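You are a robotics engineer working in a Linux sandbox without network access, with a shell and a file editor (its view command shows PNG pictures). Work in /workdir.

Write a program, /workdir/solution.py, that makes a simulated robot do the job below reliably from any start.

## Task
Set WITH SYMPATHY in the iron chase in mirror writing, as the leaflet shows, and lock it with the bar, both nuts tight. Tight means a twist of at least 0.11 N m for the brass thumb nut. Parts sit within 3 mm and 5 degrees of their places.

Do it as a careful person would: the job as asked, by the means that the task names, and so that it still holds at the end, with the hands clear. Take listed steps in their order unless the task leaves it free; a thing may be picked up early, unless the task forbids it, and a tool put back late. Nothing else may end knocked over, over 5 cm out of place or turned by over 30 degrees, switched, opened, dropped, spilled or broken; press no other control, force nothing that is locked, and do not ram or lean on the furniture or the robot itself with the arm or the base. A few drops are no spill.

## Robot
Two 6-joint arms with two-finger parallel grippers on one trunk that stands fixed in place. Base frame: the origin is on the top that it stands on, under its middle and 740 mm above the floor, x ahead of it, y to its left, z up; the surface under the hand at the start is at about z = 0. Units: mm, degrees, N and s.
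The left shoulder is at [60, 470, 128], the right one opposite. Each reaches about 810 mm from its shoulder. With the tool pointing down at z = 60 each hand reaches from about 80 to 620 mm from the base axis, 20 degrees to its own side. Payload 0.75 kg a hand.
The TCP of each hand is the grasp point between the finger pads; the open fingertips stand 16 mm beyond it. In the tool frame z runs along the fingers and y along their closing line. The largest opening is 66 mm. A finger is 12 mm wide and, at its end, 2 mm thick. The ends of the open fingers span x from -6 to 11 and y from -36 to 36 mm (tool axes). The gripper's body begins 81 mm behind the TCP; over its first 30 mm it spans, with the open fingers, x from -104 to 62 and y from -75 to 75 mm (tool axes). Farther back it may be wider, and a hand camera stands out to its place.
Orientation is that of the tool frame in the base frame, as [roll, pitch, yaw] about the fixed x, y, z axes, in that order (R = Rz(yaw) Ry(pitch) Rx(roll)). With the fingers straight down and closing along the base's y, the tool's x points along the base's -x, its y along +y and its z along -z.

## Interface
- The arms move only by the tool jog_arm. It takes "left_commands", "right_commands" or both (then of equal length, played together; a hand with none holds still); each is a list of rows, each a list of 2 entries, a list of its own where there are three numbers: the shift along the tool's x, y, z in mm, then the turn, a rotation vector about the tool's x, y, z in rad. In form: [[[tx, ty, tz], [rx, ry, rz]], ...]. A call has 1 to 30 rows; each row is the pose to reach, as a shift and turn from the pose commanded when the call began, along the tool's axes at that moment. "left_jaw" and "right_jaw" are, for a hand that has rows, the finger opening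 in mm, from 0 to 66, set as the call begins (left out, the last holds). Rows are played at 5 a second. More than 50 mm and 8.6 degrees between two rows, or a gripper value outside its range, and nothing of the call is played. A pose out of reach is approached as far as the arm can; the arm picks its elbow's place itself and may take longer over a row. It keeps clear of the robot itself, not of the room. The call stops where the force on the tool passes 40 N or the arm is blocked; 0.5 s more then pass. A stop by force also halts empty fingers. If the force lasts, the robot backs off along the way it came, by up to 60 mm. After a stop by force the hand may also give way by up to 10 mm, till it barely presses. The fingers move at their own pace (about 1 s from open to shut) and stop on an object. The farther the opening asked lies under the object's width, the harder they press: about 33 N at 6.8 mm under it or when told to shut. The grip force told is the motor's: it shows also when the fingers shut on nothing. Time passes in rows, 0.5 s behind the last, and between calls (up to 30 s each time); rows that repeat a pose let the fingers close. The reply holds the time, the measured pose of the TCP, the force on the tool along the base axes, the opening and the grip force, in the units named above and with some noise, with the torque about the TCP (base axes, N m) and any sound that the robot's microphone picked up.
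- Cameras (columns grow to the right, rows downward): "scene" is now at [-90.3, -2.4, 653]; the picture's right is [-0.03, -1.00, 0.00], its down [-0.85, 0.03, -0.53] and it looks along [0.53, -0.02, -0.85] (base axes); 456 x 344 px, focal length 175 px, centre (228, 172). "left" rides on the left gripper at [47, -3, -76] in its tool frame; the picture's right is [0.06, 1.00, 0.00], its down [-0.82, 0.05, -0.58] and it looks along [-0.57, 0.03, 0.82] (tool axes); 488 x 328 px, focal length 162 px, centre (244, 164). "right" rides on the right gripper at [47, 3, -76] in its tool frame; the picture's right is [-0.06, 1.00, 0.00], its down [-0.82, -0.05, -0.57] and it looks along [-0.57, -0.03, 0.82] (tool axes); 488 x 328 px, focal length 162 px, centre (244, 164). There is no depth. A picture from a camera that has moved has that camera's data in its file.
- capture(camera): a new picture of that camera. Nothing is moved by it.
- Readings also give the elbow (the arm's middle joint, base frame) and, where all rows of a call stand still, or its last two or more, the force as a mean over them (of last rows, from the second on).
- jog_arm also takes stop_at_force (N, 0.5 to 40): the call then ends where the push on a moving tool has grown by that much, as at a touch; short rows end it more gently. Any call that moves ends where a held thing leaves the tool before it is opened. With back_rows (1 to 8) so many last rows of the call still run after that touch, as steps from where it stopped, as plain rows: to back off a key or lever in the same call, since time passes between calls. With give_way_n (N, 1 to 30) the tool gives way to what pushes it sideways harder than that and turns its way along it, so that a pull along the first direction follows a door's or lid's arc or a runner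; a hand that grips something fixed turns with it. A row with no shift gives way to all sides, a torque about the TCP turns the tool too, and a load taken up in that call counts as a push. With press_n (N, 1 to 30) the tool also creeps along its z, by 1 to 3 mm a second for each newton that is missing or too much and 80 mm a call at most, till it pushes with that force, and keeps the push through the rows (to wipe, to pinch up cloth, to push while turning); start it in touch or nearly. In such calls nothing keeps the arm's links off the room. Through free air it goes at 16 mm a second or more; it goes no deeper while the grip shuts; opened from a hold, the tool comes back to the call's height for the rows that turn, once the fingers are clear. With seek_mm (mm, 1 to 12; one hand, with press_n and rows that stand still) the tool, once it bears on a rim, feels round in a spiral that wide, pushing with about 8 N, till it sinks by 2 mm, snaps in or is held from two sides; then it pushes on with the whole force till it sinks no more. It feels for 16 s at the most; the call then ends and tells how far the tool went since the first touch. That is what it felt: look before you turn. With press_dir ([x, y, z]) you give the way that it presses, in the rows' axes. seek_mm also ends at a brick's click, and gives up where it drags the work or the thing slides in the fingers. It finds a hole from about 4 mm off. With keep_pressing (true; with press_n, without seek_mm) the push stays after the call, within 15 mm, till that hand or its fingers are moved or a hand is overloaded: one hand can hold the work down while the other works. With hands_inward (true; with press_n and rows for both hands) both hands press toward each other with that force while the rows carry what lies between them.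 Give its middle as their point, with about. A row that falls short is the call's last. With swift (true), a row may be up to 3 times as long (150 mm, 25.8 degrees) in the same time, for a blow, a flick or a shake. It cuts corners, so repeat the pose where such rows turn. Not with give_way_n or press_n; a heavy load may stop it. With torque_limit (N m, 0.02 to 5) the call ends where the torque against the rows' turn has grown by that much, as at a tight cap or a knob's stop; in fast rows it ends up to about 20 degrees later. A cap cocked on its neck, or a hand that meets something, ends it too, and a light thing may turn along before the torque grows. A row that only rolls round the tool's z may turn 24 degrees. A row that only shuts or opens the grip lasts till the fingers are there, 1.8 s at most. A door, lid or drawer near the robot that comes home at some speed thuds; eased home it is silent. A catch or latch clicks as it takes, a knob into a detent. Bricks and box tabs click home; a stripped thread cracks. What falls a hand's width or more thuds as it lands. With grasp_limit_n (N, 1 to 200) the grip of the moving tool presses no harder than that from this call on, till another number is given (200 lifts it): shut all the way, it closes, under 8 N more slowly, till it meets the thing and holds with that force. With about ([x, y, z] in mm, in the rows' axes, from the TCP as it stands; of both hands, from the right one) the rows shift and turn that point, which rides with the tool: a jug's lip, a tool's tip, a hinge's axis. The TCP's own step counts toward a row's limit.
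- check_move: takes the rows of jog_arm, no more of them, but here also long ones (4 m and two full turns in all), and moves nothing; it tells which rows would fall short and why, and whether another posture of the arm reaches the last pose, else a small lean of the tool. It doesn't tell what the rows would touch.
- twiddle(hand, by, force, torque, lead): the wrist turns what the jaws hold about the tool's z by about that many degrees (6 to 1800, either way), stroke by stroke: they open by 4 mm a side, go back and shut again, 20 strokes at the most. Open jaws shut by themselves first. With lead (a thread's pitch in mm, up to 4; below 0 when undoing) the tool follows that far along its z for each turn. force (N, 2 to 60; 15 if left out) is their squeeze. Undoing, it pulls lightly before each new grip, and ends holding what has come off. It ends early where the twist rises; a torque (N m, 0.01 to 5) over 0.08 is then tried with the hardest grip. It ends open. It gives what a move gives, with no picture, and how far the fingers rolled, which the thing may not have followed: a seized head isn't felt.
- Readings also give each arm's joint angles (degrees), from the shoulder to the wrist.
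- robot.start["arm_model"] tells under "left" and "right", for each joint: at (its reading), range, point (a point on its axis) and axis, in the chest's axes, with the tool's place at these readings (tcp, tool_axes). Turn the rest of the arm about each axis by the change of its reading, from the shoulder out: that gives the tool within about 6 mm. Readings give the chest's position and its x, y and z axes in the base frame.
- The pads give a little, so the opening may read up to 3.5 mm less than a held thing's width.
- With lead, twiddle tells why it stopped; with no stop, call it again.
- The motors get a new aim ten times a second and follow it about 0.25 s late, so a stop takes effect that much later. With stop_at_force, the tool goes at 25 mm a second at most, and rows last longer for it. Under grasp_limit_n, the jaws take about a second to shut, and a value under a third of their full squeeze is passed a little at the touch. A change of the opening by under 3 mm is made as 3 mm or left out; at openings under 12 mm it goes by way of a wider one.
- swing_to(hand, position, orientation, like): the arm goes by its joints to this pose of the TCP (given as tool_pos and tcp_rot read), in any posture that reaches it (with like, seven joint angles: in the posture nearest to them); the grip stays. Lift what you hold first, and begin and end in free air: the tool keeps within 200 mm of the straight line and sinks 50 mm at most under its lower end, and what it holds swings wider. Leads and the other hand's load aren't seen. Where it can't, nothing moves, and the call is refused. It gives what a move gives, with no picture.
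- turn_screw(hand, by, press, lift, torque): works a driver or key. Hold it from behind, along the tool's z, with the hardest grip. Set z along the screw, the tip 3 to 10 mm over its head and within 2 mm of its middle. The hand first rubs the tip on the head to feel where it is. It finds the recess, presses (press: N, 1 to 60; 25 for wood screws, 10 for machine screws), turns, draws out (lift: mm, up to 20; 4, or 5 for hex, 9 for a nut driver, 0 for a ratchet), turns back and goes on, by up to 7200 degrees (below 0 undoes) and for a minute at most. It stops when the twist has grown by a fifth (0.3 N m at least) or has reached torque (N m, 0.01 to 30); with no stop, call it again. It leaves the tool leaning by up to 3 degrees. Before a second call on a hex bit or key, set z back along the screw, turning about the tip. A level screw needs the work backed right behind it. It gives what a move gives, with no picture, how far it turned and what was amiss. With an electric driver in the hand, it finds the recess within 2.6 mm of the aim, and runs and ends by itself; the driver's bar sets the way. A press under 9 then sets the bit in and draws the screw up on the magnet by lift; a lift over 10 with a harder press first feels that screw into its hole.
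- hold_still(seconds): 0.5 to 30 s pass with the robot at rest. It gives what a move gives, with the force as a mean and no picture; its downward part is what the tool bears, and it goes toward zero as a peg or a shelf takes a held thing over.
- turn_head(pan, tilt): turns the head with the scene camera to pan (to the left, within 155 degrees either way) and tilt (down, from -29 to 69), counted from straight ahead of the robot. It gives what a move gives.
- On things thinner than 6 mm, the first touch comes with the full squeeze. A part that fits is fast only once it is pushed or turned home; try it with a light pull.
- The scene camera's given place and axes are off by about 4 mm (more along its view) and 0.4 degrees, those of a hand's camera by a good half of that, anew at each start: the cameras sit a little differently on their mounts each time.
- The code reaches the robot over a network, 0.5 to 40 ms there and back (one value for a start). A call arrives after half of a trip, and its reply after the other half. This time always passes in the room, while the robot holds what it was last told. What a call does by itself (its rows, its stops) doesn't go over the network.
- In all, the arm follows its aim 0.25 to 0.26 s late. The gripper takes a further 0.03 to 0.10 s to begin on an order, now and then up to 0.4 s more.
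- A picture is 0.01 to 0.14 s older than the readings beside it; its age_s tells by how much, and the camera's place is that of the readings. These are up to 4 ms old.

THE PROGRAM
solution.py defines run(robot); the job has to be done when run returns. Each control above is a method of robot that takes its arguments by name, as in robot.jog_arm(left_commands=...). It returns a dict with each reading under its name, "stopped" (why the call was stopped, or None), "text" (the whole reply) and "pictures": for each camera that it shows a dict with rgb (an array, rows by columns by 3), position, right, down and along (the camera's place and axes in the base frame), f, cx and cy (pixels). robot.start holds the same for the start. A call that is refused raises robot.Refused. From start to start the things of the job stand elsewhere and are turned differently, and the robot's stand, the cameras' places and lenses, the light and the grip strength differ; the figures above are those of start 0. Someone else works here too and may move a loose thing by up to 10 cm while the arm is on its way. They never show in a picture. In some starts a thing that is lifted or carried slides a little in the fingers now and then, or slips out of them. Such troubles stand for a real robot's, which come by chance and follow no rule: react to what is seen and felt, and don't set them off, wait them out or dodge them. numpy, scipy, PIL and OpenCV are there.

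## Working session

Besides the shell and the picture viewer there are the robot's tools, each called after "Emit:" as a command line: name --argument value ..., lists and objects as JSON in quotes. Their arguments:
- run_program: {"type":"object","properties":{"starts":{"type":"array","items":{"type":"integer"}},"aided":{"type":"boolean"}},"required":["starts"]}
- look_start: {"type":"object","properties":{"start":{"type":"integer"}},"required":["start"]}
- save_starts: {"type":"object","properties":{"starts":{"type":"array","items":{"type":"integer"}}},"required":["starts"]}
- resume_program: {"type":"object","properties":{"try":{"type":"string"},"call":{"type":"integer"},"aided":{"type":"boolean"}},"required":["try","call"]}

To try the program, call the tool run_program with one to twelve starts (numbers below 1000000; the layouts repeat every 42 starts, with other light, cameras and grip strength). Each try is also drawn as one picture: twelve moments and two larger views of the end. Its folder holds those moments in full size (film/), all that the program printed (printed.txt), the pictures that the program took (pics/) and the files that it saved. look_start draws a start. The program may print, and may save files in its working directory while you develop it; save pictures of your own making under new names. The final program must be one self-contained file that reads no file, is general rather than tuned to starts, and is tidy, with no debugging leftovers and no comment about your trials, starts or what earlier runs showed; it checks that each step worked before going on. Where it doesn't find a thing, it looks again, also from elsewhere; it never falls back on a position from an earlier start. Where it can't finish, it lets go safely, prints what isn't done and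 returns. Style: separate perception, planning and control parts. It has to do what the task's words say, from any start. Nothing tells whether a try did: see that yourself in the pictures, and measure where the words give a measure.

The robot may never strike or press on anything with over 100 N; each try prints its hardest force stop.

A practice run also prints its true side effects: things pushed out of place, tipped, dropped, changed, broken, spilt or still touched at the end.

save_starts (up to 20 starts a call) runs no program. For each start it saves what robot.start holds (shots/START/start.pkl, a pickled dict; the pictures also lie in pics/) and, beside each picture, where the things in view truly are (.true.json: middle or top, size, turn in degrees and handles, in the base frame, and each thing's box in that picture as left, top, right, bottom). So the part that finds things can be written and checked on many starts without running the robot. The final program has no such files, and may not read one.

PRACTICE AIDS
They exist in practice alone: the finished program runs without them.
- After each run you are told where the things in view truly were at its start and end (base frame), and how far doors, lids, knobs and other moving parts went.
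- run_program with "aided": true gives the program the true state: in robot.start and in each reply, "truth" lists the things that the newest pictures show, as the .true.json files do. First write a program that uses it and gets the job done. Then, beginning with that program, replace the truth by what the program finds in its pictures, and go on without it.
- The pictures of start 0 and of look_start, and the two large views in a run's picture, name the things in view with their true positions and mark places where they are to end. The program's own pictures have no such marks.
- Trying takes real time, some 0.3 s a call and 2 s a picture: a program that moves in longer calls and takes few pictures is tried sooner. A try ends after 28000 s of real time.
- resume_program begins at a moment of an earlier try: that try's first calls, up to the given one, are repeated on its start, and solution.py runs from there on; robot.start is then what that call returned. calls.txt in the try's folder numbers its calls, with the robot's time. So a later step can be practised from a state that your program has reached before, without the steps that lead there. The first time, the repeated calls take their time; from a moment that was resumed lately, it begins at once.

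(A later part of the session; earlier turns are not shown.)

```bash
cd /workdir && cat src/40*
```

```text
# ======================================================================================================
# Perception: the parts
# ======================================================================================================

RANDOM = np.random.default_rng(0)
FLAT = (3, 3, 1e-3, 1e-5, 1e-5, 0.15)
CUBE_TURNS = Rotation.create_group('O').as_matrix().round()


def ray_hits(eye, rays, solids, margin=0.0):
    """How far along each of the rays it enters each of the solids; infinite where it misses."""
    frames, halves = np.array([frame for frame, _ in solids]), np.array([half - margin for _, half in solids])[:, None]
    start = (eye - frames[:, None, :3, 3]) @ frames[:, :3, :3]
    pace = 1 / (rays @ frames[:, :3, :3] + 1e-9)
    first, second = (-halves - start) * pace, (halves - start) * pace
    enter, leave = np.minimum(first, second).max(-1), np.maximum(first, second).min(-1)
    return np.where((enter < leave) & (leave > 0), enter, np.inf)


def screened(eye, points, solids):
    """Which of the points lie behind one of the solids, seen from the eye."""
    if not len(solids) or not len(points):
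        return np.zeros(len(points), bool)
    return (ray_hits(eye, points - eye, solids, 0.6) < 1).any(0)


def scenery(view, parts):
    """The colour class and the tone that each pixel would have if there were only these upright parts."""
    depths, colours = np.full(view.labels.shape, np.inf), np.zeros_like(view.labels)
    tones = np.zeros(view.labels.shape, np.float32)
    for part in parts:
        pixels = np.argwhere(view.outline(part).T)
        depth = ray_hits(view.frame[:3, 3], view.rays(pixels + 0.5) @ view.frame[:3, :3].T, part.solids()).min(0)
        front = depth < depths[pixels[:, 1], pixels[:, 0]]
        at = pixels[front, 1], pixels[front, 0]
        depths[at], colours[at], tones[at] = depth[front], part.shape.colour, part.shape.tone
        if part.shape.name in BLOCKS:
            face = apply(inverse(part.frame), view.on_level(pixels[front] + 0.5, part.centre[2] + BLOCK_HEIGHT / 2 - 1))
            tones[at] *= 1 - part.shape.ink[np.int32(np.clip(face[:, :2] + (24, 16), 0, (47, 31))) @ (32, 1)]
    return colours, tones


def foreground(view, parts, shape):
    """A copy of a view without these parts: they count as hidden where they look like the shape, else as mat."""
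    colours, tones = view.scenery = view.scenery or scenery(view, parts)
    known = (view.labels == shape.colour) & ndimage.maximum_filter(colours == shape.colour, 5)
    known &= view.tones > ndimage.minimum_filter(tones, 3) - 0.35
    known &= view.tones < ndimage.maximum_filter(tones, 3) + 0.35
    result = copy.copy(view)
    result.labels = np.where(known, np.where(np.abs(view.tones - shape.tone) < 0.4, HIDDEN, MAT), view.labels)
    return result


def views_of(views, points, count):
    """The views that show most of these points, and show them largest."""
    merit = [(view.labels_at(points) != HIDDEN).mean() / np.linalg.norm(points.mean(0) - view.frame[:3, 3]) ** 2
             for view in views]
    return [views[index] for index in np.argsort(merit)[::-1][:count] if merit[index] > 1 / 600 ** 2]


def visible_edges(view, edges, frame, solids):
    toward = unit(apply(inverse(frame), view.frame[:3, 3]) - edges[:, :3])
    facing = np.minimum((edges[:, 6:9] * toward).sum(1), (edges[:, 9:12] * toward).sum(1))
    edges = edges[facing > edges[:, 18]]
    points = apply(frame, edges[:, :3])
    return edges[(view.labels_at(points) != HIDDEN) & ~screened(view.frame[:3, 3], points, solids)]


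def find_edges(view, edges, frame, reach):
    """Searches across each edge's image. Returns the normals, the offsets found, their clarity and weight."""
    points = apply(frame, edges[:, :3])
    pixels = view.project(points)
    along = 10 * (view.project(points + 0.1 * edges[:, 3:6] @ frame[:3, :3].T) - pixels)
    outward = view.project(points + 0.1 * edges[:, 12:15] @ frame[:3, :3].T) - pixels
    tangent = unit(along)
    normal = tangent[:, ::-1] * (1, -1)
    normal *= np.where((normal * outward).sum(1, keepdims=True) < 0, -1, 1)
    offsets = np.arange(-reach - 1.5, reach + 1.6, 0.5)
    profile = 0
    for aside in (-0.8, 0, 0.8):
        at = ((pixels + aside * tangent - 0.5)[:, None] + normal[:, None] * offsets[:, None]).astype(np.float32)
        profile = profile + cv2.remap(view.rgb, at, None, cv2.INTER_CUBIC, borderMode=cv2.BORDER_REPLICATE) / 3
    step = (profile[:, :-4] - profile[:, 4:]) * view.balance
    size = np.linalg.norm(step, axis=-1)
    clarity = size / np.sqrt(profile[:, 2:-2].mean(-1) + 20)
    peak = (size[:, 1:-1] >= size[:, :-2]) & (size[:, 1:-1] > size[:, 2:])
    tinted = (step[:, 1:-1] * edges[:, None, 15:18]).sum(-1) >= -0.03 * size[:, 1:-1]
    merit = np.sqrt(clarity[:, 1:-1]) * peak * tinted / (1 + (offsets[3:-3] / reach) ** 2)
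    each, best = np.arange(len(edges)), merit.argmax(1) + 1
    before, top, after = (size[each, best + k] for k in (-1, 0, 1))
    found = offsets[best + 2] + 0.25 * np.clip((after - before) / np.maximum(2 * top - before - after, 1e-6), -1, 1)
    clarity = np.clip(clarity[each, best] / 1.2, 0, 1) ** 2 * (merit.max(1) > 0)
    return normal, (pixels * normal).sum(1) + found, clarity, np.minimum(np.linalg.norm(along, axis=1) / 3, 1)


def fit_edges(part, views, solids, reaches, spread=(5, 5, 5, 0.2, 0.2, 0.2), axes=np.eye(3)):
    """Moves a part till its edges lie on those in the views; spread tells how far, along and about the axes."""
    start, axes = part.frame, np.kron(np.eye(2), axes)
    prior = axes @ np.diag(np.array(spread, float) ** -2) @ axes.T
    own = part.solids() if len(part.shape.boxes) > 1 else []
    shown = [(view, visible_edges(view, part.shape.edges, start, solids + own)) for view in views]
    shown = [(view, edges) for view, edges in shown if len(edges)]
    part.match = part.gain = part.support = 0.0
    if not shown:
        return part
    local = np.vstack([edges[:, :3] for _, edges in shown])
    cameras = np.concatenate([np.tile(view.frame, (len(edges), 1, 1)) for view, edges in shown])
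    lenses = np.vstack([np.tile(view.lens, (len(edges), 1)) for view, edges in shown])
    for reach in reaches:
        normal, target, clarity, weight = map(np.concatenate, zip(*[
            find_edges(view, edges, part.frame, reach) for view, edges in shown]))
        plane = np.c_[normal * lenses[:, :1], (normal * lenses[:, 1:]).sum(1) - target]
        plane = np.einsum('nij,nj->ni', cameras[:, :3, :3], plane)
        for width in (reach / 2, reach / 3, reach / 4):
            points = apply(part.frame, local)
            sight = points - cameras[:, :3, 3]
            slope = plane / (sight * cameras[:, :3, 2]).sum(1, keepdims=True)
            error, slope = (slope * sight).sum(1), np.c_[slope, np.cross(points - part.centre, slope)]
            trust = weight * clarity / (1 + (error / width) ** 2) ** 2
            information = slope.T @ (slope * trust[:, None])
            pull = prior @ difference(start, part.frame) - slope.T @ (trust * error)
            part.frame = nudged(part.frame, np.linalg.solve(information + prior, pull))
    matched = weight * clarity / (1 + (error / 0.7) ** 4)
    part.support, part.information = weight.sum(), information
    part.match, part.gain = matched.sum() / (part.support + 3), matched.sum() - 0.4 * part.support
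    return part


def box_rotations(boxes):
    tilts = Rotation.from_rotvec(np.c_[boxes[:, 4:6], np.zeros(len(boxes))])
    return (tilts * Rotation.from_rotvec(boxes[:, 3:4] * UP)).as_matrix()


class Silhouettes:
    """Rates boxes (x, y, foot, yaw, two tilts, half size) by the area of one colour that their images cover."""

    SIGNS = lattice(*[(-1, 1)] * 3)
    # Each face's corners, in the order in which they run round it as seen from outside.
    FACES = np.array([[0, 1, 3, 2], [0, 4, 5, 1], [0, 2, 6, 4], [4, 6, 7, 5], [2, 3, 7, 6], [1, 5, 7, 3]])
    EDGES = np.array([pair for pair in itertools.combinations(range(8), 2) if pair[0] ^ pair[1] in (1, 2, 4)])

    def __init__(self, views, worth, place, known=()):
        self.views, self.sums = views, []
        for view in views:
            area, taken = np.float32(worth)[view.labels], np.any([view.outline(part) for part in known], 0)
            sums = np.cumsum(cv2.GaussianBlur(np.where(taken, np.minimum(area, 0), area), (0, 0), 1), axis=1)
            sums -= sums[:, int(np.clip(view.project(place)[0], 0, sums.shape[1] - 1)), None]
            sight = place - view.frame[:3, 3]
            pixel_worth = 150 * (sight @ view.frame[:3, 2]) ** 3 / (sight @ sight) / view.lens[0] ** 2
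            self.sums.append(sums * np.float32(pixel_worth))
        rounds = [set(zip(face, np.roll(face, -1))) for face in self.FACES]
        self.sense = np.array([[((b, a) in sides) - ((a, b) in sides) for a, b in self.EDGES] for sides in rounds])

    def rate(self, boxes):
        rotations, halves = box_rotations(boxes), boxes[:, 6:]
        centres = boxes[:, :3] + (np.abs(rotations[:, 2]) * halves).sum(1, keepdims=True) * UP
        corners = centres[:, None] + (self.SIGNS * halves[:, None]) @ rotations.transpose(0, 2, 1)
        count = 6 if halves.max() < 30 else 16
        places, total = ((np.arange(count) + 0.5) / count)[:, None], 0
        for view, sums in zip(self.views, self.sums):
            eye = np.einsum('nj,nji->ni', view.frame[:3, 3] - centres, rotations)
            outline = np.c_[eye < -halves, eye > halves] @ self.sense
            pixels = view.project(corners)
            start, run = pixels[:, self.EDGES[:, 0]], pixels[:, self.EDGES[:, 1]] - pixels[:, self.EDGES[:, 0]]
            at = np.clip(start[:, :, None] + run[:, :, None] * places - (1, 0.5), -9, 999).reshape(len(boxes), -1, 2)
            values = cv2.remap(sums, np.float32(at), None, cv2.INTER_LINEAR, borderMode=cv2.BORDER_REPLICATE)
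            area = (values.reshape(len(boxes), 12, count).mean(2) * run[..., 1] * outline).sum(1)
            total = total + area * (((corners - view.frame[:3, 3]) @ view.frame[:3, 2]).min(1) > 20)
        return total / len(self.views)

    def search(self, boxes, spread, penalty=lambda boxes: 0, rounds=14):
        for index in range(rounds + 1):
            best = boxes[np.argsort(penalty(boxes) - self.rate(boxes))[:10]]
            steps = RANDOM.normal(size=(110, 9)) * (RANDOM.random((110, 9)) < 0.6) * spread * 0.84 ** index
            boxes = np.vstack([best, best[RANDOM.integers(len(best), size=110)] + steps])
        box = best[:1]
        rotation, half = box_rotations(box)[0], box[0, 6:]
        return pose(rotation, box[0, :3] + np.abs(rotation[2]) @ half * UP), half


def block_misfit(boxes):
    """How far the sizes of boxes are from that of any block."""
    halves = boxes[:, 6:][:, list(itertools.permutations(range(3)))]
    return 4 * ((halves - np.clip(halves, (5.8, 14.9, 10.5), (22.2, 14.9, 11))) ** 2).sum(2).min(1)


def ink_on_face(views, frame, solids, margin=0):
    """How much of each square millimetre of a block's glyph face and a margin looks inked, and how well it is seen."""
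    points = apply(frame, lattice(*[np.arange(0.5 - half, half) for half in (24 + margin, 16 + margin)],
                                  [BLOCK_HEIGHT / 2 - 1]))
    ink, weight = np.zeros((2, len(points)))
    for view in views:
        sight = view.frame[:3, 3] - apply(frame, UP * BLOCK_HEIGHT / 2)
        facing = unit(sight) @ frame[:3, 2]
        if facing > 0.25:
            seen = np.nonzero(view.labels_at(points) == WOOD)[0]
            seen = seen[~screened(view.frame[:3, 3], points[seen], solids)]
            sharpness = (facing * 150 / np.linalg.norm(sight)) ** 2
            ink[seen] += sharpness * (1 - view.labels_at(points[seen], view.tones))
            weight[seen] += sharpness
    return ink / (weight + 1e-9), weight / (weight + 0.3)


def legibility(part, views, solids):
    """How much of a block's glyph is seen where it should be: near 1 for all, 0 or less for none."""
    (ink, weight), glyph = ink_on_face(views, part.frame, solids), part.shape.ink
    return weight @ (glyph * (2 * ink - glyph)) / (glyph @ glyph)


def read_block(views, frame, half, solids, count=4):
    """The likeliest blocks to fill a box, by its size and the glyph seen on one of its faces.

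    In the shade ink stands out only half as much, so upright faces are read both as lit and as shaded."""
    blocks, doubts = [], []
    for rotation in CUBE_TURNS:
        size, turned = np.abs(rotation.T @ half), frame @ pose(rotation)
        misfits = {shape: 3 * ((size - shape.half + 0.8 * UP) ** 2).sum() for shape in BLOCKS.values()}
        if min(misfits.values()) < 45:
            turned = turned @ shift(z=0.8)
            ink, weight = ink_on_face(views, turned, solids)
            inks = np.minimum(np.outer((1, 2 - abs(turned[2, 2])), ink), 1)
            for shape, misfit in misfits.items():
                blocks.append(Part(shape, turned))
                doubts.append(misfit - (shape.ink * (2 * inks - shape.ink)) @ weight + 0.01 * lean(turned))
    return [blocks[index] for index in np.unique(np.argsort(doubts, 0)[:count])]


def spot_glyphs(views, place, solids, reach=12):
    """Each kind of block, standing upright where its glyph fits the ink near a place best."""
    spots = {shape: [] for shape in BLOCKS.values()}
    for yaw in np.arange(0, 360, 10) * DEG:
        frame = pose(rz(yaw), place)
        ink, weight = np.float32(ink_on_face(views, frame, solids, reach)).reshape(2, 48 + 2 * reach, -1)
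        for shape, found in spots.items():
            glyph = shape.ink.reshape(48, 32)
            scores = cv2.matchTemplate(2 * weight * ink, glyph, cv2.TM_CCORR)
            scores -= cv2.matchTemplate(weight, glyph ** 2, cv2.TM_CCORR)
            x, y = np.unravel_index(scores.argmax(), scores.shape)
            found.append((scores.max(), frame @ shift(x - reach, y - reach)))
    return [Part(shape, max(found, key=lambda spot: spot[0])[1]) for shape, found in spots.items()]


def occupancy(views, points, colour):
    """How surely each point lies in something of a colour, by the views that look down on it."""
    votes, seen = np.zeros((2, len(points)))
    for view in views:
        sight = view.frame[:3, 3] - points
        steep = np.nonzero(sight[:, 2] > 0.5 * np.linalg.norm(sight, axis=1))[0]
        labels = view.labels_at(points[steep])
        seen[steep] += labels != HIDDEN
        votes[steep] += labels == colour
    return np.maximum(2 * votes - seen, 0) / np.maximum(seen, 2)


def covered(places, part, margin):
    """Which of the places on the table lie under a part, or within a margin of it."""
    return (np.abs(apply(inverse(part.frame), places + part.centre[2] * UP)) < part.shape.half + margin).all(1)


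def footprint_fits(cells, half, pitch):
    """For each cell, how well a part's footprint there fits the occupied cells, and at which yaw."""
    reach = int(np.hypot(*half[:2]) / pitch) + 3
    offsets = lattice(*[np.arange(-reach, reach + 1) * pitch] * 2)
    yaws = np.arange(0, np.pi, 4 * DEG) if half.max() > 30 else [0]
    fits = []
    for yaw in yaws:
        beyond = (np.abs(offsets @ rz(yaw)[:2, :2]) - half[:2]).max(1).reshape(2 * reach + 1, -1)
        inside, around = beyond <= 0, (beyond > 4) & (beyond < 12)
        kernel = inside / inside.sum() - (0.7 if half.max() > 30 else 0.3) * around / around.sum()
        fits.append(cv2.filter2D(cells, -1, np.float32(kernel), borderType=cv2.BORDER_CONSTANT))
    return np.max(fits, 0), np.array(yaws)[np.argmax(fits, 0)]


class Bench:
    """The parts as last seen."""

    PITCH = 4.0
    WORTH = {WOOD: (0, -1, -1, -1, 1, -0.3), BRASS: (0, -0.6, -1, -1, -0.2, 1), STEEL: (0, -1, 0, 1, 0, 0)}

    def __init__(self):
        self.parts, self.leaflet = [], None

    def of(self, shape):
        return [part for part in self.parts if part.shape is shape]

    @property
    def chase(self):
        return self.of(CHASE)[0]

    @property
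    def forme(self):
        """The chase and what is set in it."""
        return [part for part in self.parts if part.set or part.shape is CHASE]

    @property
    def loose(self):
        return [part for part in self.parts if not part.set and part.shape is not CHASE]

    def solids(self, centre, radius, but=None):
        near = [part for part in self.parts if part is not but
                and np.linalg.norm(part.centre - centre) < radius + np.linalg.norm(part.shape.half)]
        return [MAT_SOLID] + [solid for part in near for solid in part.solids()]

    def around(self, part, but=None):
        return self.solids(part.centre, np.linalg.norm(part.shape.half) + 25, but or part)

    def level(self, places, chase=True):
        """The height of the table, the mat or the chase's floor at these places."""
        height = MAT_TOP * (np.abs(places[..., :2]) < MAT_HALF + 1).all(-1)
        for part in self.of(CHASE) * chase:
            inside = (np.abs((places[..., :2] - part.centre[:2]) @ part.frame[:2, :2]) < CHASE_HALF[:2]).all(-1)
            height = np.where(inside, part.centre[2] + CHASE_FLOOR, height)
        return height

    def supports(self, place, radius):
        """The heights of the faces round a place on which a part may lie."""
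        eye, rays = np.r_[place[:2], 2000], lattice(*[np.linspace(-radius, radius, 7)] * 2, [-2000])
        hits = ray_hits(eye, rays, [MAT_SOLID] + [solid for part in self.forme for solid in part.solids()])
        return np.unique(np.round(2000 * np.maximum(1 - hits.min(0), 0)))

    def foregrounds(self, views, shape):
        return [foreground(view, self.forme, shape) for view in views] if self.forme else views

    def _laid_flat(self, shape, frame):
        """The part lying on the face that is nearly down in this pose; None if there is no such face."""
        axis = np.abs(frame[2, :3]).argmax()
        upright = frame[:3, axis] * np.sign(frame[2, axis])
        gap = self.level(frame[:3, 3], shape is not CHASE) + shape.half[axis] - frame[2, 3]
        if np.delete(np.abs(frame[2, :3]) * shape.half, axis).max() > 2.6 + shape.half.max() / 35 or abs(gap) > 5:
            return None
        return Part(shape, nudged(frame, np.r_[gap * UP, np.cross(upright, UP)]))

    def fit(self, part, views, reaches=(4, 2.5, 1.5), but=None):
        """Fits a part to the views: lying flat if it seems to, else freely."""
        solids, start = self.around(part, but), part.frame
        fit_edges(part, views, solids, reaches, (3, 3, 1.5, 0.04, 0.04, 0.2) if part.flat else (4, 4, 4, 0.2, 0.2, 0.2))
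        part.frame, part.flat, part.views = settled(part.shape, part.frame), False, views
        sunk = part.corners[:, 2].min() < self.level(part.corners, part.shape is not CHASE).min() - 2
        enough = (0.6 if sunk else 0.75 if part.shape is STRIP else 0.85) * part.match
        for frame, near in ((part.frame, (2, 1.5)), (start, reaches)):
            flat = None if part.flat else self._laid_flat(part.shape, frame)
            if flat and fit_edges(flat, views, solids, near, FLAT).match > enough:
                part.frame, part.match, part.gain, part.flat = flat.frame, flat.match, flat.gain, True
        part.sure = part.match > 0.55 and (part.sure or part.shape.name not in BLOCKS)
        return part

    def refit(self, part, views):
        """Fits a part that may have slid a little: from its pose, and from places round that if need be."""
        starts = [part.frame] + [shift(*spot) @ part.frame for radius in (2.5, 5.5) for spot in circle(radius, 6)]
        tries = [self.fit(part.guess(), views, (5, 3, 2, 1.5), part)]
        if tries[0].match < 0.65 or not tries[0].flat:
            tries += [self.fit(Part(part.shape, start), views, but=part) for start in starts]
        best = max(tries, key=lambda found: found.gain + 0.15 * abs(found.gain) * found.flat)
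        part.frame, part.flat, part.views, part.match, part.gain = best.frame, best.flat, views, best.match, best.gain
        part.sure = best.sure or part.sure and best.match > 0.55
        return part

    def prop_up(self, strip, views):
        """Takes a strip in the chase to have one end on a side wall, if that fits the views better than lying flat."""
        local, solids = inverse(self.chase.frame) @ strip.frame, self.around(strip)
        level = pose(rz(heading(local)), (local[0, 3], 0, CHASE_FLOOR + STRIP_HALF[2]))
        rise, fits = (CHASE_HALF[2] - CHASE_FLOOR) / 2, []
        for y, x in lattice((0, -3, 3, -7, 7), (0, -2, 2)):
            start = nudged(level, np.array([x, y, rise * (y != 0), np.sign(y) * rise / CHASE_SIDE, 0, 0]))
            fits.append(fit_edges(Part(STRIP, self.chase.frame @ start), views, solids, (3, 2, 1.5), FLAT))
        best = max(fits, key=lambda found: found.gain)
        say('    prop', f'{max(f.gain for f in fits[:3]):.0f} {max(f.gain for f in fits[3:]):.0f}')  #dev
        if fits.index(best) > 2:
            strip.frame, strip.flat = best.frame, False

    def track(self, part, view):
        """Fits a part to a new view, starting from where it was. Returns how far off that was, None if it's gone."""
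        spread = FLAT if part.flat else (2.5, 2.5, 1.2, 0.05, 0.05, 0.1)
        found = fit_edges(part.guess(), [view], self.around(part), (4, 2.5, 1.5), spread)
        self.last = found  #dev
        if found.match < np.clip(0.6 * part.match, 0.38, 0.5):
            return None
        moved = np.linalg.norm(found.corners - part.corners, axis=1).max()
        part.frame, part.views = found.frame, part.views[-7:] * int(moved < 2.5) + [view]
        return moved

    def read_again(self, part):
        """Reads a block anew from its views. True if it is the same block, lying the same way."""
        found = self.best_block(part.views, part.frame, part.shape.half, part)
        if found is None:
            return True
        same = found.shape is part.shape and any(
            np.linalg.norm(difference(found.frame @ turned, part.frame)[3:]) < 0.5 for turned in symmetries(part.shape))
        say('    read', same, desc(found))  #dev
        if not same and found.gain > fit_edges(part.guess(), part.views, self.around(part), (1.5,)).gain:
            self.parts[self.parts.index(part)] = found
            return False
        part.sure = found.sure and same
        return True

    def move(self, part, frame):
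        """Gives a part a new pose; the chase takes along what is set in it."""
        for other in self.parts if part.shape is CHASE else ():
            if other.set:
                other.frame = frame @ inverse(part.frame) @ other.frame
        part.frame = frame

    def _best_of(self, blocks, views, solids, but=None):
        best = max((self.fit(block, views, but=but) for block in blocks), key=lambda part: part.gain, default=None)
        if best:
            best.sure = best.match > 0.55 and legibility(best, views, solids) > 0.5
        return best

    def best_block(self, views, frame, half, but=None):
        """The block that fills a box best."""
        solids = self.solids(frame[:3, 3], 50, but)
        return self._best_of(read_block(views, frame, half, solids), views, solids, but)

    def upright_block(self, views, place):
        """The block whose glyph shows near a place; this tells apart blocks that stand side by side."""
        place, solids = np.r_[place[:2], self.level(place) + BLOCK_HEIGHT / 2], self.solids(place, 50)
        return self._best_of(filter(self.has_room, spot_glyphs(views, place, solids)), views, solids)

    def find_block(self, views, place):
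        """Finds a block near a place: first lying level, then leaning anyhow, at last by its glyph alone."""
        silhouettes = Silhouettes(self.foregrounds(views, BLOCKS['W']), self.WORTH[WOOD], place, [
            part for part in self.loose if part.shape.colour == WOOD and part.sure
            and np.linalg.norm(part.centre - place) < 35 + part.shape.half.max()])
        boxes = RANDOM.uniform(-1, 1, (400, 9)) * (7, 7, 0, 0.8, 0, 0, 7, 7, 4)
        boxes += np.r_[place[:2], 0, 0, 0, 0, 13, 13, 12]
        supports, spread = self.supports(place, 10), np.array([3, 3, 0, 0.2, 0, 0, 2, 2, 2])
        boxes[:, 2] = RANDOM.choice(supports, 400)
        found = [self.best_block(views, *silhouettes.search(boxes, spread, block_misfit))]
        for _ in range(2):
            if found[-1] is None or found[-1].match < 0.6:
                boxes[:, 2] = RANDOM.uniform(supports[0] - 3, supports[-1] + 3, 400)
                boxes[:, 3:6] = RANDOM.uniform(-1, 1, (400, 3)) * (np.pi, 0.6, 0.6)
                spread[2:6] = 3, 0.25, 0.25, 0.25
                found.append(self.best_block(views, *silhouettes.search(boxes, spread, block_misfit, 20)))
        if not any(part and part.match > 0.6 for part in found):
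            found.append(self.upright_block(views, place))
        return max(filter(None, found), key=lambda part: part.gain, default=None)

    def find_other(self, shape, views, place, yaw):
        """Finds a part that isn't a block, in the same way. Of a nut, the outline of its head is looked for."""
        silhouettes = Silhouettes(self.foregrounds(views, shape), self.WORTH[shape.colour], place)
        half, lift = ((10, 10, 5.5), 9) if shape is NUT else (shape.half, 0)
        boxes = np.array([np.r_[place[:2], foot + lift, yaw, 0, 0, half] for foot in self.supports(place, max(half))])
        leaning = {CHASE: [], NUT: [rz(a) @ ry(b) for a, b in lattice(range(0, 360, 30), (45, 90, 135)) * DEG]}.get(
            shape, [ry(angle * DEG) for angle in range(0, 180, 30)])
        level = [np.eye(3), {CHASE: rz(np.pi), NUT: rx(np.pi)}.get(shape, ry(np.pi / 2))]
        found = []
        for stances, spread in ((level, (3, 3, lift / 3, 0.03, 0, 0)), (level + leaning, (4, 4, 5, 0.05, 0.08, 0.08))):
            if not found or leaning and max(part.match for part in found) < 0.72:
                frame, _ = silhouettes.search(boxes, np.r_[spread, 0, 0, 0])
                found += [self.fit(Part(shape, frame @ pose(stance) @ shift(z=-lift / 2)), views) for stance in stances]
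        say('     stances', *[f'{part.gain:.0f}' for part in found])  #dev
        return max(found, key=lambda part: part.gain)

    def has_room(self, part):
        """Whether a part can be there: it neither floats nor lies in another."""
        if any((np.abs(apply(inverse(other.frame), part.centre)) < other.shape.half + 3).all() for other in self.loose):
            return False
        skin = np.vstack([box_points(centre - half, centre + half, 5, 0) for centre, half in part.shape.boxes])
        cores = [(frame, half - 3.5) for other in self.forme for frame, half in other.solids()]
        return clearance(part.frame, skin, self.around(part)) < 7 and clearance(shift(z=9) @ part.frame, skin, [
            (shift(z=9) @ frame, half) for frame, half in cores]) > 0

    def lacks(self, shape):
        """Whether a part of a shape is still to be found; None stands for any block."""
        if shape:
            return len(self.of(shape)) < NEEDED[shape]
        return any(sum(part.sure or part.set for part in self.of(block)) < NEEDED[block] for block in BLOCKS.values())

    def _occupied(self, views, places, shape):
        """How surely something like a shape, and not yet known, stands at each of the places."""
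        views, ground = self.foregrounds(views, shape), places + self.level(places, False)[:, None] * UP
        cells = np.max([occupancy(views, ground + height * UP, shape.colour) for height in (5, 12, 19)], 0)
        for chase in self.of(CHASE):
            over = covered(places, chase, 10)
            for height in (26, 33, 40):
                cells[over] = np.maximum(cells[over], occupancy(views, ground[over] + height * UP, shape.colour))
        cells[(np.abs(apply(inverse(self.leaflet[0]), places + 12 * UP)) < self.leaflet[1]).all(1)] = 0
        for part in self.loose:
            cells[covered(places, part, 5)] = 0
        return np.float32(cells)

    def discover(self, views, low, high):
        """Adds the parts that the views show between two corners and that aren't known yet."""
        axes = [np.arange(a, b, self.PITCH) for a, b in zip(low, high)]
        places = lattice(*axes, [0.0])
        for shape in filter(self.lacks, (CHASE, BAR, NUT, STRIP, None)):
            cells = self._occupied(views, places, shape or BLOCKS['W']).reshape(len(axes[0]), -1)
            fits, yaws = map(np.ravel, footprint_fits(cells, shape.half if shape else np.ones(3) * 8, self.PITCH))
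            for _ in range(6 if shape else 30):
                index = fits.argmax()
                if fits[index] < 0.35 or not self.lacks(shape):
                    break
                place = places[index] + (self.level(places[index], False) + 12) * UP
                outline = apply(pose(rz(yaws[index]), place), (shape or NUT).corners)
                chosen = views_of(views, np.vstack([outline, place]), 7)
                part = chosen and (self.find_other(shape, chosen, place, yaws[index]) if shape
                                   else self.find_block(chosen, place))
                say('   seed', shape and shape.name, place, f'{fits[index]:.2f}', part and desc(part), part and self.has_room(part))  #dev
                fits[np.linalg.norm(places - places[index], axis=1) < (30 if shape else 12)] = 0
                enough = 0.45 if part and self.forme and within(part, self.chase) else 0.35
                if part and part.match > enough and self.has_room(part):
                    self.parts.append(part)
                    fits[covered(places, part, 7)] = 0
```

```bash
cd /workdir && sed -n 1,400p src/80*
```

```text
class Scout:
    """Moves the hands about and keeps the bench's parts up to date from their pictures."""

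    NEAR = np.array([[-225.0, -480.0], [205.0, 480.0]])
    WIDE = np.array([[-325.0, -560.0], [295.0, 560.0]])

    def __init__(self, robot):
        base = inverse(self._find_mat(robot))
        self.robot, self.bench = robot, Bench()
        self.arms = [Arm(robot, name, base) for name in ('left', 'right')]
        self.planner = Planner(self.bench, self.arms, base)

    @staticmethod
    def _find_mat(robot):
        mat = find_mat(robot.start['pictures']['scene'])
        for pan, tilt in itertools.product((0, 25, -25), (58, 45)):
            if mat is None:
                robot.turn_head(pan=pan, tilt=tilt)
                mat = find_mat(robot.capture(camera='scene')['pictures']['scene'])
        if mat is None:
            raise Trouble('the mat was not found')
        return mat

    def _go(self, arm, goal, **options):
        arm.resume_aim()
        if np.linalg.norm(goal[:3, 3] - arm.tool()[:3, 3]) > 150:
            arm.anchor = np.eye(4)
        load = load_points(arm.load.shape, arm.held) if arm.load else None
        path = (self.planner.route(arm, arm.joints, goal, load, arm.load)
                or self.planner.route(arm, arm.joints, goal, load, arm.load, room=0.1))
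        if path is None:
            raise Trouble(f'no free way for the {arm.name} arm')
        arm.parked = False
        arm.follow(path, 50 if arm.load else 70, rest=1, **options)

    def park(self, arm):
        if not arm.parked:
            self._go(arm, arm.calibration.tool(PARKED))
            arm.parked = True

    def travel(self, arm, goal, jaw=None):
        """Takes a hand to a pose through free air, with the other arm out of the way."""
        for other in self.arms:
            if other is not arm:
                self.park(other)
        self._go(arm, goal, **({} if jaw is None else {arm.name + '_jaw': jaw}))

    def back_off(self, arm):
        """Draws a hand out of the parts: an empty one along its fingers, a loaded one straight up."""
        arm.resume_aim()
        tool = arm.tool()
        if arm.load:
            rise = SAFE_HEIGHT - 12 - apply(tool @ arm.held, arm.load.shape.corners)[:, 2].min()
            if rise > 0:
                arm.reach(shift(z=min(rise, 15)) @ tool, 8, free=False)
                path = [joints for joints in arm.line(shift(z=rise) @ tool) if arm.chain.slack(joints) > 0]
                arm.follow(path + [arm.solve(backed_off(tool))], 20, free=False)
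        elif apply(tool, TIP)[2] < SAFE_HEIGHT:
            arm.reach(tool @ shift(z=-12), 7)
            arm.reach(backed_off(tool), rest=1)

    def observe(self, stations):
        """The views from these arms and tool poses."""
        views = []
        for arm in sorted(self.arms, key=lambda arm: arm.parked):
            goals = [tool for taker, tool in stations if taker is arm]
            while goals:
                goals.sort(key=lambda tool: -np.abs((arm.solve(tool) - arm.joints) * (3, 3, 3, 1, 1, 0.8)).max())
                try:
                    self.travel(arm, goals.pop(), 66)
                    views.append(arm.look())
                    say('  view', arm.name, arm.tool()[:3, 3], views[-1].located, len(arm.calibration.sightings), difference(arm.tool(), arm.calibration.tool(arm.joints)) * DD)  #dev
                except Trouble:
                    say('  view failed', sys.exc_info()[1])  #dev
                    self.back_off(arm)
        return views

    def calibrate(self):
        """Lets each arm learn its errors from the mat, starting at a corner, where no grid line can be mistaken."""
        views = []
        for arm, side in zip(self.arms, (1, -1)):
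            for x, y, yaw, tilt in ((-20, 310, 45, 0), (30, 400, -60, -12), (-60, 330, -20, 12), (60, 270, 80, 0)):
                choices = [pose(tool_down(side * (yaw + more) * DEG, tilt * DEG), (x, side * y, 135))
                           for more in (0, -30, 30, -60)]
                views += self.observe([(arm, tool) for tool in choices if self.planner.strain(arm, tool) < NEVER][:1])
        return views

    def survey(self, low, high, views=()):
        """Looks over the table between two corners, forgets the loose parts that are gone and adds new ones.

        A strip in the chase is kept, as the type may hide it."""
        low, high = np.maximum(low, self.WIDE[0]), np.minimum(high, self.WIDE[1])
        points = lattice(*[np.linspace(a, b, int((b - a) / 35) + 2) for a, b in zip(low, high)], [20.0])
        count = 3 + int(np.prod(high - low) / 26000)
        stations = self.planner.viewpoints(points, UP, count, (120,), (-15, 0, 15, 30), 25 + count * 1.5, views)
        views = list(views) + self.observe(stations)
        if len(views) > count:
            views = [arm.calibration.locate(view.picture, view.opening, False)
                     for arm in self.arms for view in views if view.calibration is arm.calibration]
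        for view in views_of(views, self.bench.chase.corners, 2) if self.bench.of(CHASE) else ():
            if np.linalg.norm(view.frame[:3, 3] - self.bench.chase.centre) < 240:
                self.check_chase(view)
        for part in self.bench.loose:
            hidden = part.shape is STRIP and any(within(part, chase) for chase in self.bench.of(CHASE))
            if (part.centre[:2] > low).all() and (part.centre[:2] < high).all() and not hidden:
                chosen = views_of(views, part.corners, 7)
                if not chosen or self.bench.fit(part, chosen).match < 0.5:
                    self.bench.parts.remove(part)
        self.bench.discover(views, low, high)
        for part in [part for part in self.bench.parts if not part.sure and not part.studies]:
            self.study(part)
        say('bench', *['\n    ' + desc(part) for part in self.bench.parts])  #dev

    def take_stock(self):
        """Finds the leaflet, calibrates the arms and finds the parts; it looks again while the chase is missing."""
        for arm in self.arms:
            arm.swing(PARKED)
            self.park(arm)
        self.bench.leaflet = find_leaflet(self.robot.capture(camera='scene')['pictures']['scene'], self.planner.base)
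        self.planner.fixtures.append(self.bench.leaflet)
        say('leaflet', self.bench.leaflet[0][1, 3] - self.bench.leaflet[1][1], self.bench.leaflet[0][1, 3] + self.bench.leaflet[1][1])  #dev
        views = self.calibrate()
        for _ in range(3):
            self.survey(*self.NEAR, views)
            if self.bench.of(CHASE):
                return
            views = []
        raise Trouble('the chase was not found')

    def study(self, part):
        """Looks at a part from several sides and reads it anew; drops it from the bench if nothing is there."""
        faces = np.vstack([np.eye(3), -np.eye(3)])
        normals = faces @ part.frame[:3, :3].T
        shown = normals[:, 2] > -0.5
        points = apply(part.frame, faces * part.shape.half)
        stations = self.planner.viewpoints(points[shown], normals[shown], 3, (80, 110), (-15, 0, 15, 30, 45), 25,
                                           part.views)
        views = part.views[-5:] + self.observe(stations)
        say('study', desc(part))  #dev
        self.bench.parts.remove(part)
        found = [self.bench.refit(part.guess(), views)]
        if part.shape.name in BLOCKS:
            found = [self.bench.best_block(views, found[0].frame, part.shape.half),
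                     self.bench.find_block(views, part.centre)]
        else:
            yaw = np.arctan2(-part.frame[0, 1], part.frame[1, 1])
            found.append(self.bench.find_other(part.shape, views, part.centre, yaw))
        best = max(filter(None, found), key=lambda other: other.gain, default=None)
        say('   ->', *[other and desc(other) for other in found])  #dev
        if best and best.match > 0.42 and self.bench.has_room(best):
            best.studies = part.studies + 1
            self.bench.parts.append(best)

    def search(self, shape, place):
        """Looks for a missing part in ever wider circles."""
        say('search', shape.name, place)  #dev
        count = len(self.bench.parts)
        for radius in (45, 135, 1000):
            radius += shape.half.max() - 15
            self.survey(place[:2] - radius, place[:2] + radius)
            if len(self.bench.parts) > count:
                return

    def lose(self, part, place):
        self.bench.parts.remove(part)
        self.search(part.shape, place)

    def confirm(self, part, view, read):
        """Checks in a close view that a part is still where it was, and that a block is the one it was taken for."""
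        moved = self.bench.track(part, view)
        say('    pick', moved, desc(self.bench.last))  #dev
        if moved is None:
            self.lose(part, part.centre)
        if moved is None or moved > 4:
            raise Trouble(f'the {part.shape.name} was not where it had been seen')
        if read and not self.bench.read_again(part):
            raise Trouble(f'the {part.shape.name} had been misread')
        if read and not part.sure and part.studies < 2:
            self.study(part)
            raise Trouble(f'the {part.shape.name} could not be read')

    def find_again(self, part, view, expected):
        """Measures a part that has just been put down or pushed; from more sides if one view leaves a doubt."""
        part.frame = expected
        self.bench.refit(part, [view])
        say('    rest', desc(part), difference(part.frame, expected) * DD)  #dev
        leaning = part.shape.name in BLOCKS and lean(part.frame) > 6 * DEG
        if part.match < 0.55 or not part.flat and (leaning or not within(part, self.bench.chase)):
            count = len(self.bench.parts)
            self.study(part)
            if len(self.bench.parts) < count:
                self.search(part.shape, expected[:3, 3])
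        elif part.shape.name in BLOCKS and not part.sure:
            self.bench.read_again(part)

    def check_chase(self, view):
        """Measures the chase in a view; False if it isn't where it was."""
        chase, solids = self.bench.chase, self.bench.around(self.bench.chase)
        fits = [fit_edges(chase.guess(), [view], solids, reaches, (give, give, 1e-3, 1e-5, 1e-5, give / 120))
                for give, reaches in ((0.15, (2, 1.5)), (2, (4, 2.5, 1.5)), (5, (12, 7, 4, 2.5, 1.5)))]
        best = fits[np.argmax([found.gain - doubt for found, doubt in zip(fits, (0, 5, 10))])]
        say('    chase', view.located, fits.index(best), *[f'{f.gain:.0f}' for f in fits], f'm{best.match:.2f}', best.centre[:2], f'{heading(best.frame) / DEG:.2f}')  #dev
        if best.match > 0.4:
            self.bench.move(chase, best.frame)
        return best.match > 0.4

    def view_chase(self, seen):
        """Adds views of the inside of the chase to those seen; it is searched for if they don't show it."""
        for _ in range(3):
            points = apply(self.bench.chase.frame, lattice((-45, -10, 15, 45), (-75, -25, 25, 75), [15]))
            views = self.observe(self.planner.viewpoints(points, UP, 3, (90, 120), (-15, 0, 15, 30), 30, seen))
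            if sum(map(self.check_chase, views)) > len(views) / 2:
                return seen + views
            self.find_chase()
        raise Trouble('the chase was not found again')

    def find_chase(self):
        """Finds the chase after it has been moved, with what is set in it."""
        old = self.bench.chase
        filling = [part for part in self.bench.parts if part.set]
        self.bench.parts = [part for part in self.bench.parts if part not in filling + [old]]
        self.survey(old.centre[:2] - 220, old.centre[:2] + 220)
        new = (self.bench.of(CHASE) or [old])[0]
        self.bench.parts = [part for part in self.bench.parts if not within(part, new)] + filling + [old]
        self.bench.move(old, new.frame)


class Setter:
    """Picks the parts and sets them in the chase."""

    def __init__(self, scout):
        self.scout, self.bench, self.planner = scout, scout.bench, scout.planner
        self.filled, self.started, self.in_doubt, self.rolls = [None] * len(SLOTS), {}, False, 0

    def offset(self, part, index):
        """A part's shift and turn from its place, in the chase's axes."""
        frame = inverse(self.bench.chase.frame) @ part.frame
        steps = [difference(frame @ turned, SLOTS[index].frame) for turned in symmetries(part.shape)]
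        return min(steps, key=lambda step: abs(step[5])) * (1, 1, 1, 1, 1, part.shape is not NUT)

    def strays(self, part, index):
        """The least and the most that a part's corners are off their places, along the chase's axes."""
        step, corners = self.offset(part, index), part.shape.corners @ SLOTS[index].frame[:3, :3].T
        shifts = step[:3] + corners @ turn(step[3:]).T - corners
        return shifts.min(0), shifts.max(0)

    def is_placed(self, part, index):
        """Whether a part lies so near its place that what follows will bring it home."""
        (low, high), (least, most) = self.strays(part, index), {
            NUT: ((-3, -3, -3), (3, 3, 9)), BAR: ((-2.5, -2.5, -4), (2.5, 2.5, 3)),
            STRIP: ((-40, -9, -5), (5, 9, 5))}.get(part.shape, ((-4, -3, -4), (3, 7, 2.5)))
        return (low > least).all() and (high < most).all()

    def is_packed(self, strip, index):
        return self.is_placed(strip, index) and self.strays(strip, index)[0][0] > -1.2

    def is_followed(self, index):
        """Whether the next slot's part already lies in its place, where it holds this slot's."""
        shape = SLOTS[index + 1].shape
        return any(part.shape is shape and self.is_placed(part, index + 1) for part in self.bench.loose)

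    def mark_set(self, part, index):
        say('HOME', index, part.shape.name, self.offset(part, index) * DD, 't', max(arm.reply['clock'] for arm in self.scout.arms), f'cpu {time.process_time():.0f}')  #dev
        self.filled[index], part.set = part, True
        self.in_doubt |= index + 1 < len(SLOTS) and SLOTS[index + 1].shape is BAR

    def enclose(self, arm, goal):
        """Brings open fingers round a part."""
        arm.reach(goal @ shift(z=-22))
        arm.settle(goal @ shift(z=-22), 1.2, 3, 3)
        arm.creep(goal)
        rep(arm, '    at', goal)  #dev
        if (inverse(arm.tool()) @ goal)[2, 3] > 6 or arm.settle(goal, 0.9, 1, 5) > 2.5:
            raise Trouble('the fingers did not get round a part')

    def take(self, move):
        """Checks that the part is as expected, grips it and lifts it."""
        part, (_, arm, grasp, opening) = move.part, move.pick
        self.scout.travel(arm, backed_off(part.frame @ grasp.entry), opening)
        KIND[0] = 'pick'  #dev
        self.scout.confirm(part, arm.look(), move.rest is None and part.shape.name in BLOCKS)
        self.enclose(arm, part.frame @ grasp.entry)
        arm.set_jaw(0)
        rep(arm, '    shut', part.frame @ grasp.entry)  #dev
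        if not -4.5 < arm.opening - grasp.width < 1.5 + 12 * abs(grasp.roll):
            arm.set_jaw(opening)
            raise Trouble(f'the grip on the {part.shape.name} failed')
        if part.shape is STRIP and (arm.opening < STRIP_NARROW) != (grasp.width < 13) and self.rolls < 8:
            self.rolls += 1
            part.frame = part.frame @ pose(ry(np.pi / 2))
            arm.set_jaw(opening)
            raise Trouble('the strip lies on another face than it seemed to')
        held = inverse(arm.tool()) @ part.frame
        held = nudged(held, np.r_[0, -held[1, 3], 0, np.cross(held[:3, :3] @ grasp.hold[:3, 1], (0, 1, 0))])
        arm.load, arm.held, part.views = part, held, []
        self.scout.back_off(arm)

    def check_load(self, arm):
        """Measures in a new picture how the part sits in the fingers. Returns the view."""
        KIND[0] = 'held'  #dev
        view, part = arm.look(), arm.load
        tool = arm.tool()
        tries = [fit_edges(part.guess(), [view], [], (4, 2.5, 1.5), (1, 0.3, 1.2, 0.01, 0.1, 0.015), tool[:3, :3])]
        for x, z, pitch in lattice((0, -4, 4), (0, 5), (0, -0.25, 0.25)) if tries[0].match < 0.62 else ():
            slip = np.array([x, 0, z, 0, pitch * (part.shape.half.max() < 30), 0])
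            start = Part(part.shape, tool @ nudged(arm.held, slip))
            tries.append(fit_edges(start, [view], [], (7, 4, 2.5, 1.5), (3, 0.3, 3, 0.01, 0.2, 0.015), tool[:3, :3]))
        best = max(tries, key=lambda found: found.gain + 3 * (found is tries[0]))
        say('    held', f'm{best.match:.2f} n{best.support:.0f}', tries.index(best), difference(inverse(tool) @ best.frame, arm.held) * DD, arm.opening)  #dev
        if best.match < 0.4:
            raise Trouble(f'the {part.shape.name} is not seen in the fingers')
        part.frame, arm.held = best.frame, inverse(tool) @ best.frame
        return view

    def let_go(self, arm, aside=()):
        part = arm.load
        part.frame, part.flat = arm.tool() @ arm.held, False
        arm.load = None
        arm.set_jaw(arm.opening + release_room(part.shape))
        if len(aside):
            arm.reach(shift(*aside) @ arm.tool(), 4, free=False)
        self.scout.back_off(arm)

    def check_rest(self, arm, part, expected):
        KIND[0] = 'rest'  #dev
        view = arm.look()
        if within(part, self.bench.chase):
            self.scout.check_chase(view)
        self.scout.find_again(part, view, expected)

    def lay_down(self, arm, target, rest):
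        """Lays the load on the mat. A long part that is to roll over is stood on its edge and pushed on by a finger."""
        part, rolls = arm.load, arm.load.shape in (STRIP, BAR) and lean(target) > 30 * DEG
        self.scout.travel(arm, shift(z=55) @ target @ inverse(arm.held))
        with contextlib.suppress(Trouble):
            self.check_load(arm)
        goal = shift(z=-4 if rolls else 1) @ target @ inverse(arm.held)
        if not self.planner.is_clear(shift(z=6) @ goal, arm.opening, part):
            raise Trouble(f'the {part.shape.name} has turned in the fingers')
        arm.reach(shift(z=14) @ goal)
        with contextlib.suppress(Trouble):
            arm.creep(goal)
        rep(arm, '    down', goal)  #dev
        if arm.miss(goal) > 10:
            raise Trouble(f'the {part.shape.name} could not be laid down')
        self.let_go(arm, 2 * (rest - target)[:2, 3] if rolls else ())
        self.check_rest(arm, part, rest)

    def _tool(self, arm, target, x, y, z, roll=0.0):
        """The tool's pose that has the load so far from a target, in the chase's axes."""
        return self.bench.chase.frame @ nudged(target, np.array([x, y, z, roll, 0, 0])) @ inverse(arm.held)

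    def _aim(self, arm):
        if not self.scout.check_chase(self.check_load(arm)):
            raise Trouble('the chase is not where it was')

    def _bring(self, arm, target, *offset, limit=6.0):
        """Creeps with the load to an offset from a target, within a limit. Returns the offset that it has got to."""
        goal = self._tool(arm, target, *offset)
        arm.creep(goal, 4)
        rep(arm, '    bring' + str(np.round(offset[:3], 1)), goal)  #dev
        if arm.miss(goal, 3) > limit:
            raise Trouble(f'the {arm.load.shape.name} met something on its way')
        return difference(inverse(self.bench.chase.frame) @ arm.tool() @ arm.held, target)[:3]

    def set_block(self, arm, index, target):
        """Lowers a block beside its place, slides it against the back and its neighbour, and eases off.

        The narrow I would topple under the push along the row, so the next block slides it home."""
        neighbour = index > 0 and SLOTS[index - 1].shape is not STRIP
        gap = max(self.strays(self.filled[index - 1], index - 1)[1][1], 0) if neighbour else 0
        self.scout.travel(arm, self._tool(arm, target, -4, gap + 4, 45))
        self._aim(arm)
        arm.reach(self._tool(arm, target, -4, gap + 4, 28), 12)
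        if SLOTS[index].spare < 10:
            self._close_row(arm, target, gap)
        else:
            self._bring(arm, target, -4, gap + 4, 1.5, limit=3)
            self._bring(arm, target, 1.2, gap + 3, 1.2)
            if arm.load.shape is not BLOCKS['I']:
                y = self._bring(arm, target, 1.2, -2.2, 1.5)[1]
                self._bring(arm, target, 1.2, y + 0.8, 1.5)
        self.let_go(arm)

    def _close_row(self, arm, target, gap):
        """Packs a row with its last block held above the chase's wall, then lowers that along its neighbour.

        The push deflects the arm across the row, which is made up for so that the block misses the back wall."""
        for ease in (-0.6, 0.4, -1.3, 1):
            self._bring(arm, target, -3.5, gap + 3, 16, limit=3.5)
            x, y, _ = self._bring(arm, target, -3.5, -2, 15.5)
            x = min(-3.5, -7 - x)
            if self._bring(arm, target, x, y + ease, 5.5, limit=NEVER)[2] < 10.2:
                self._bring(arm, target, -3.5, y + 0.6, 1.5, limit=7)
                if self._bring(arm, target, 1.2, y + 0.6, 1.5, limit=NEVER)[0] < -3:
                    self._bring(arm, target, 5, y + 0.6, 2.5, limit=NEVER)
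                return
            self._bring(arm, target, -3.5, y + 1, 27, limit=NEVER)
```

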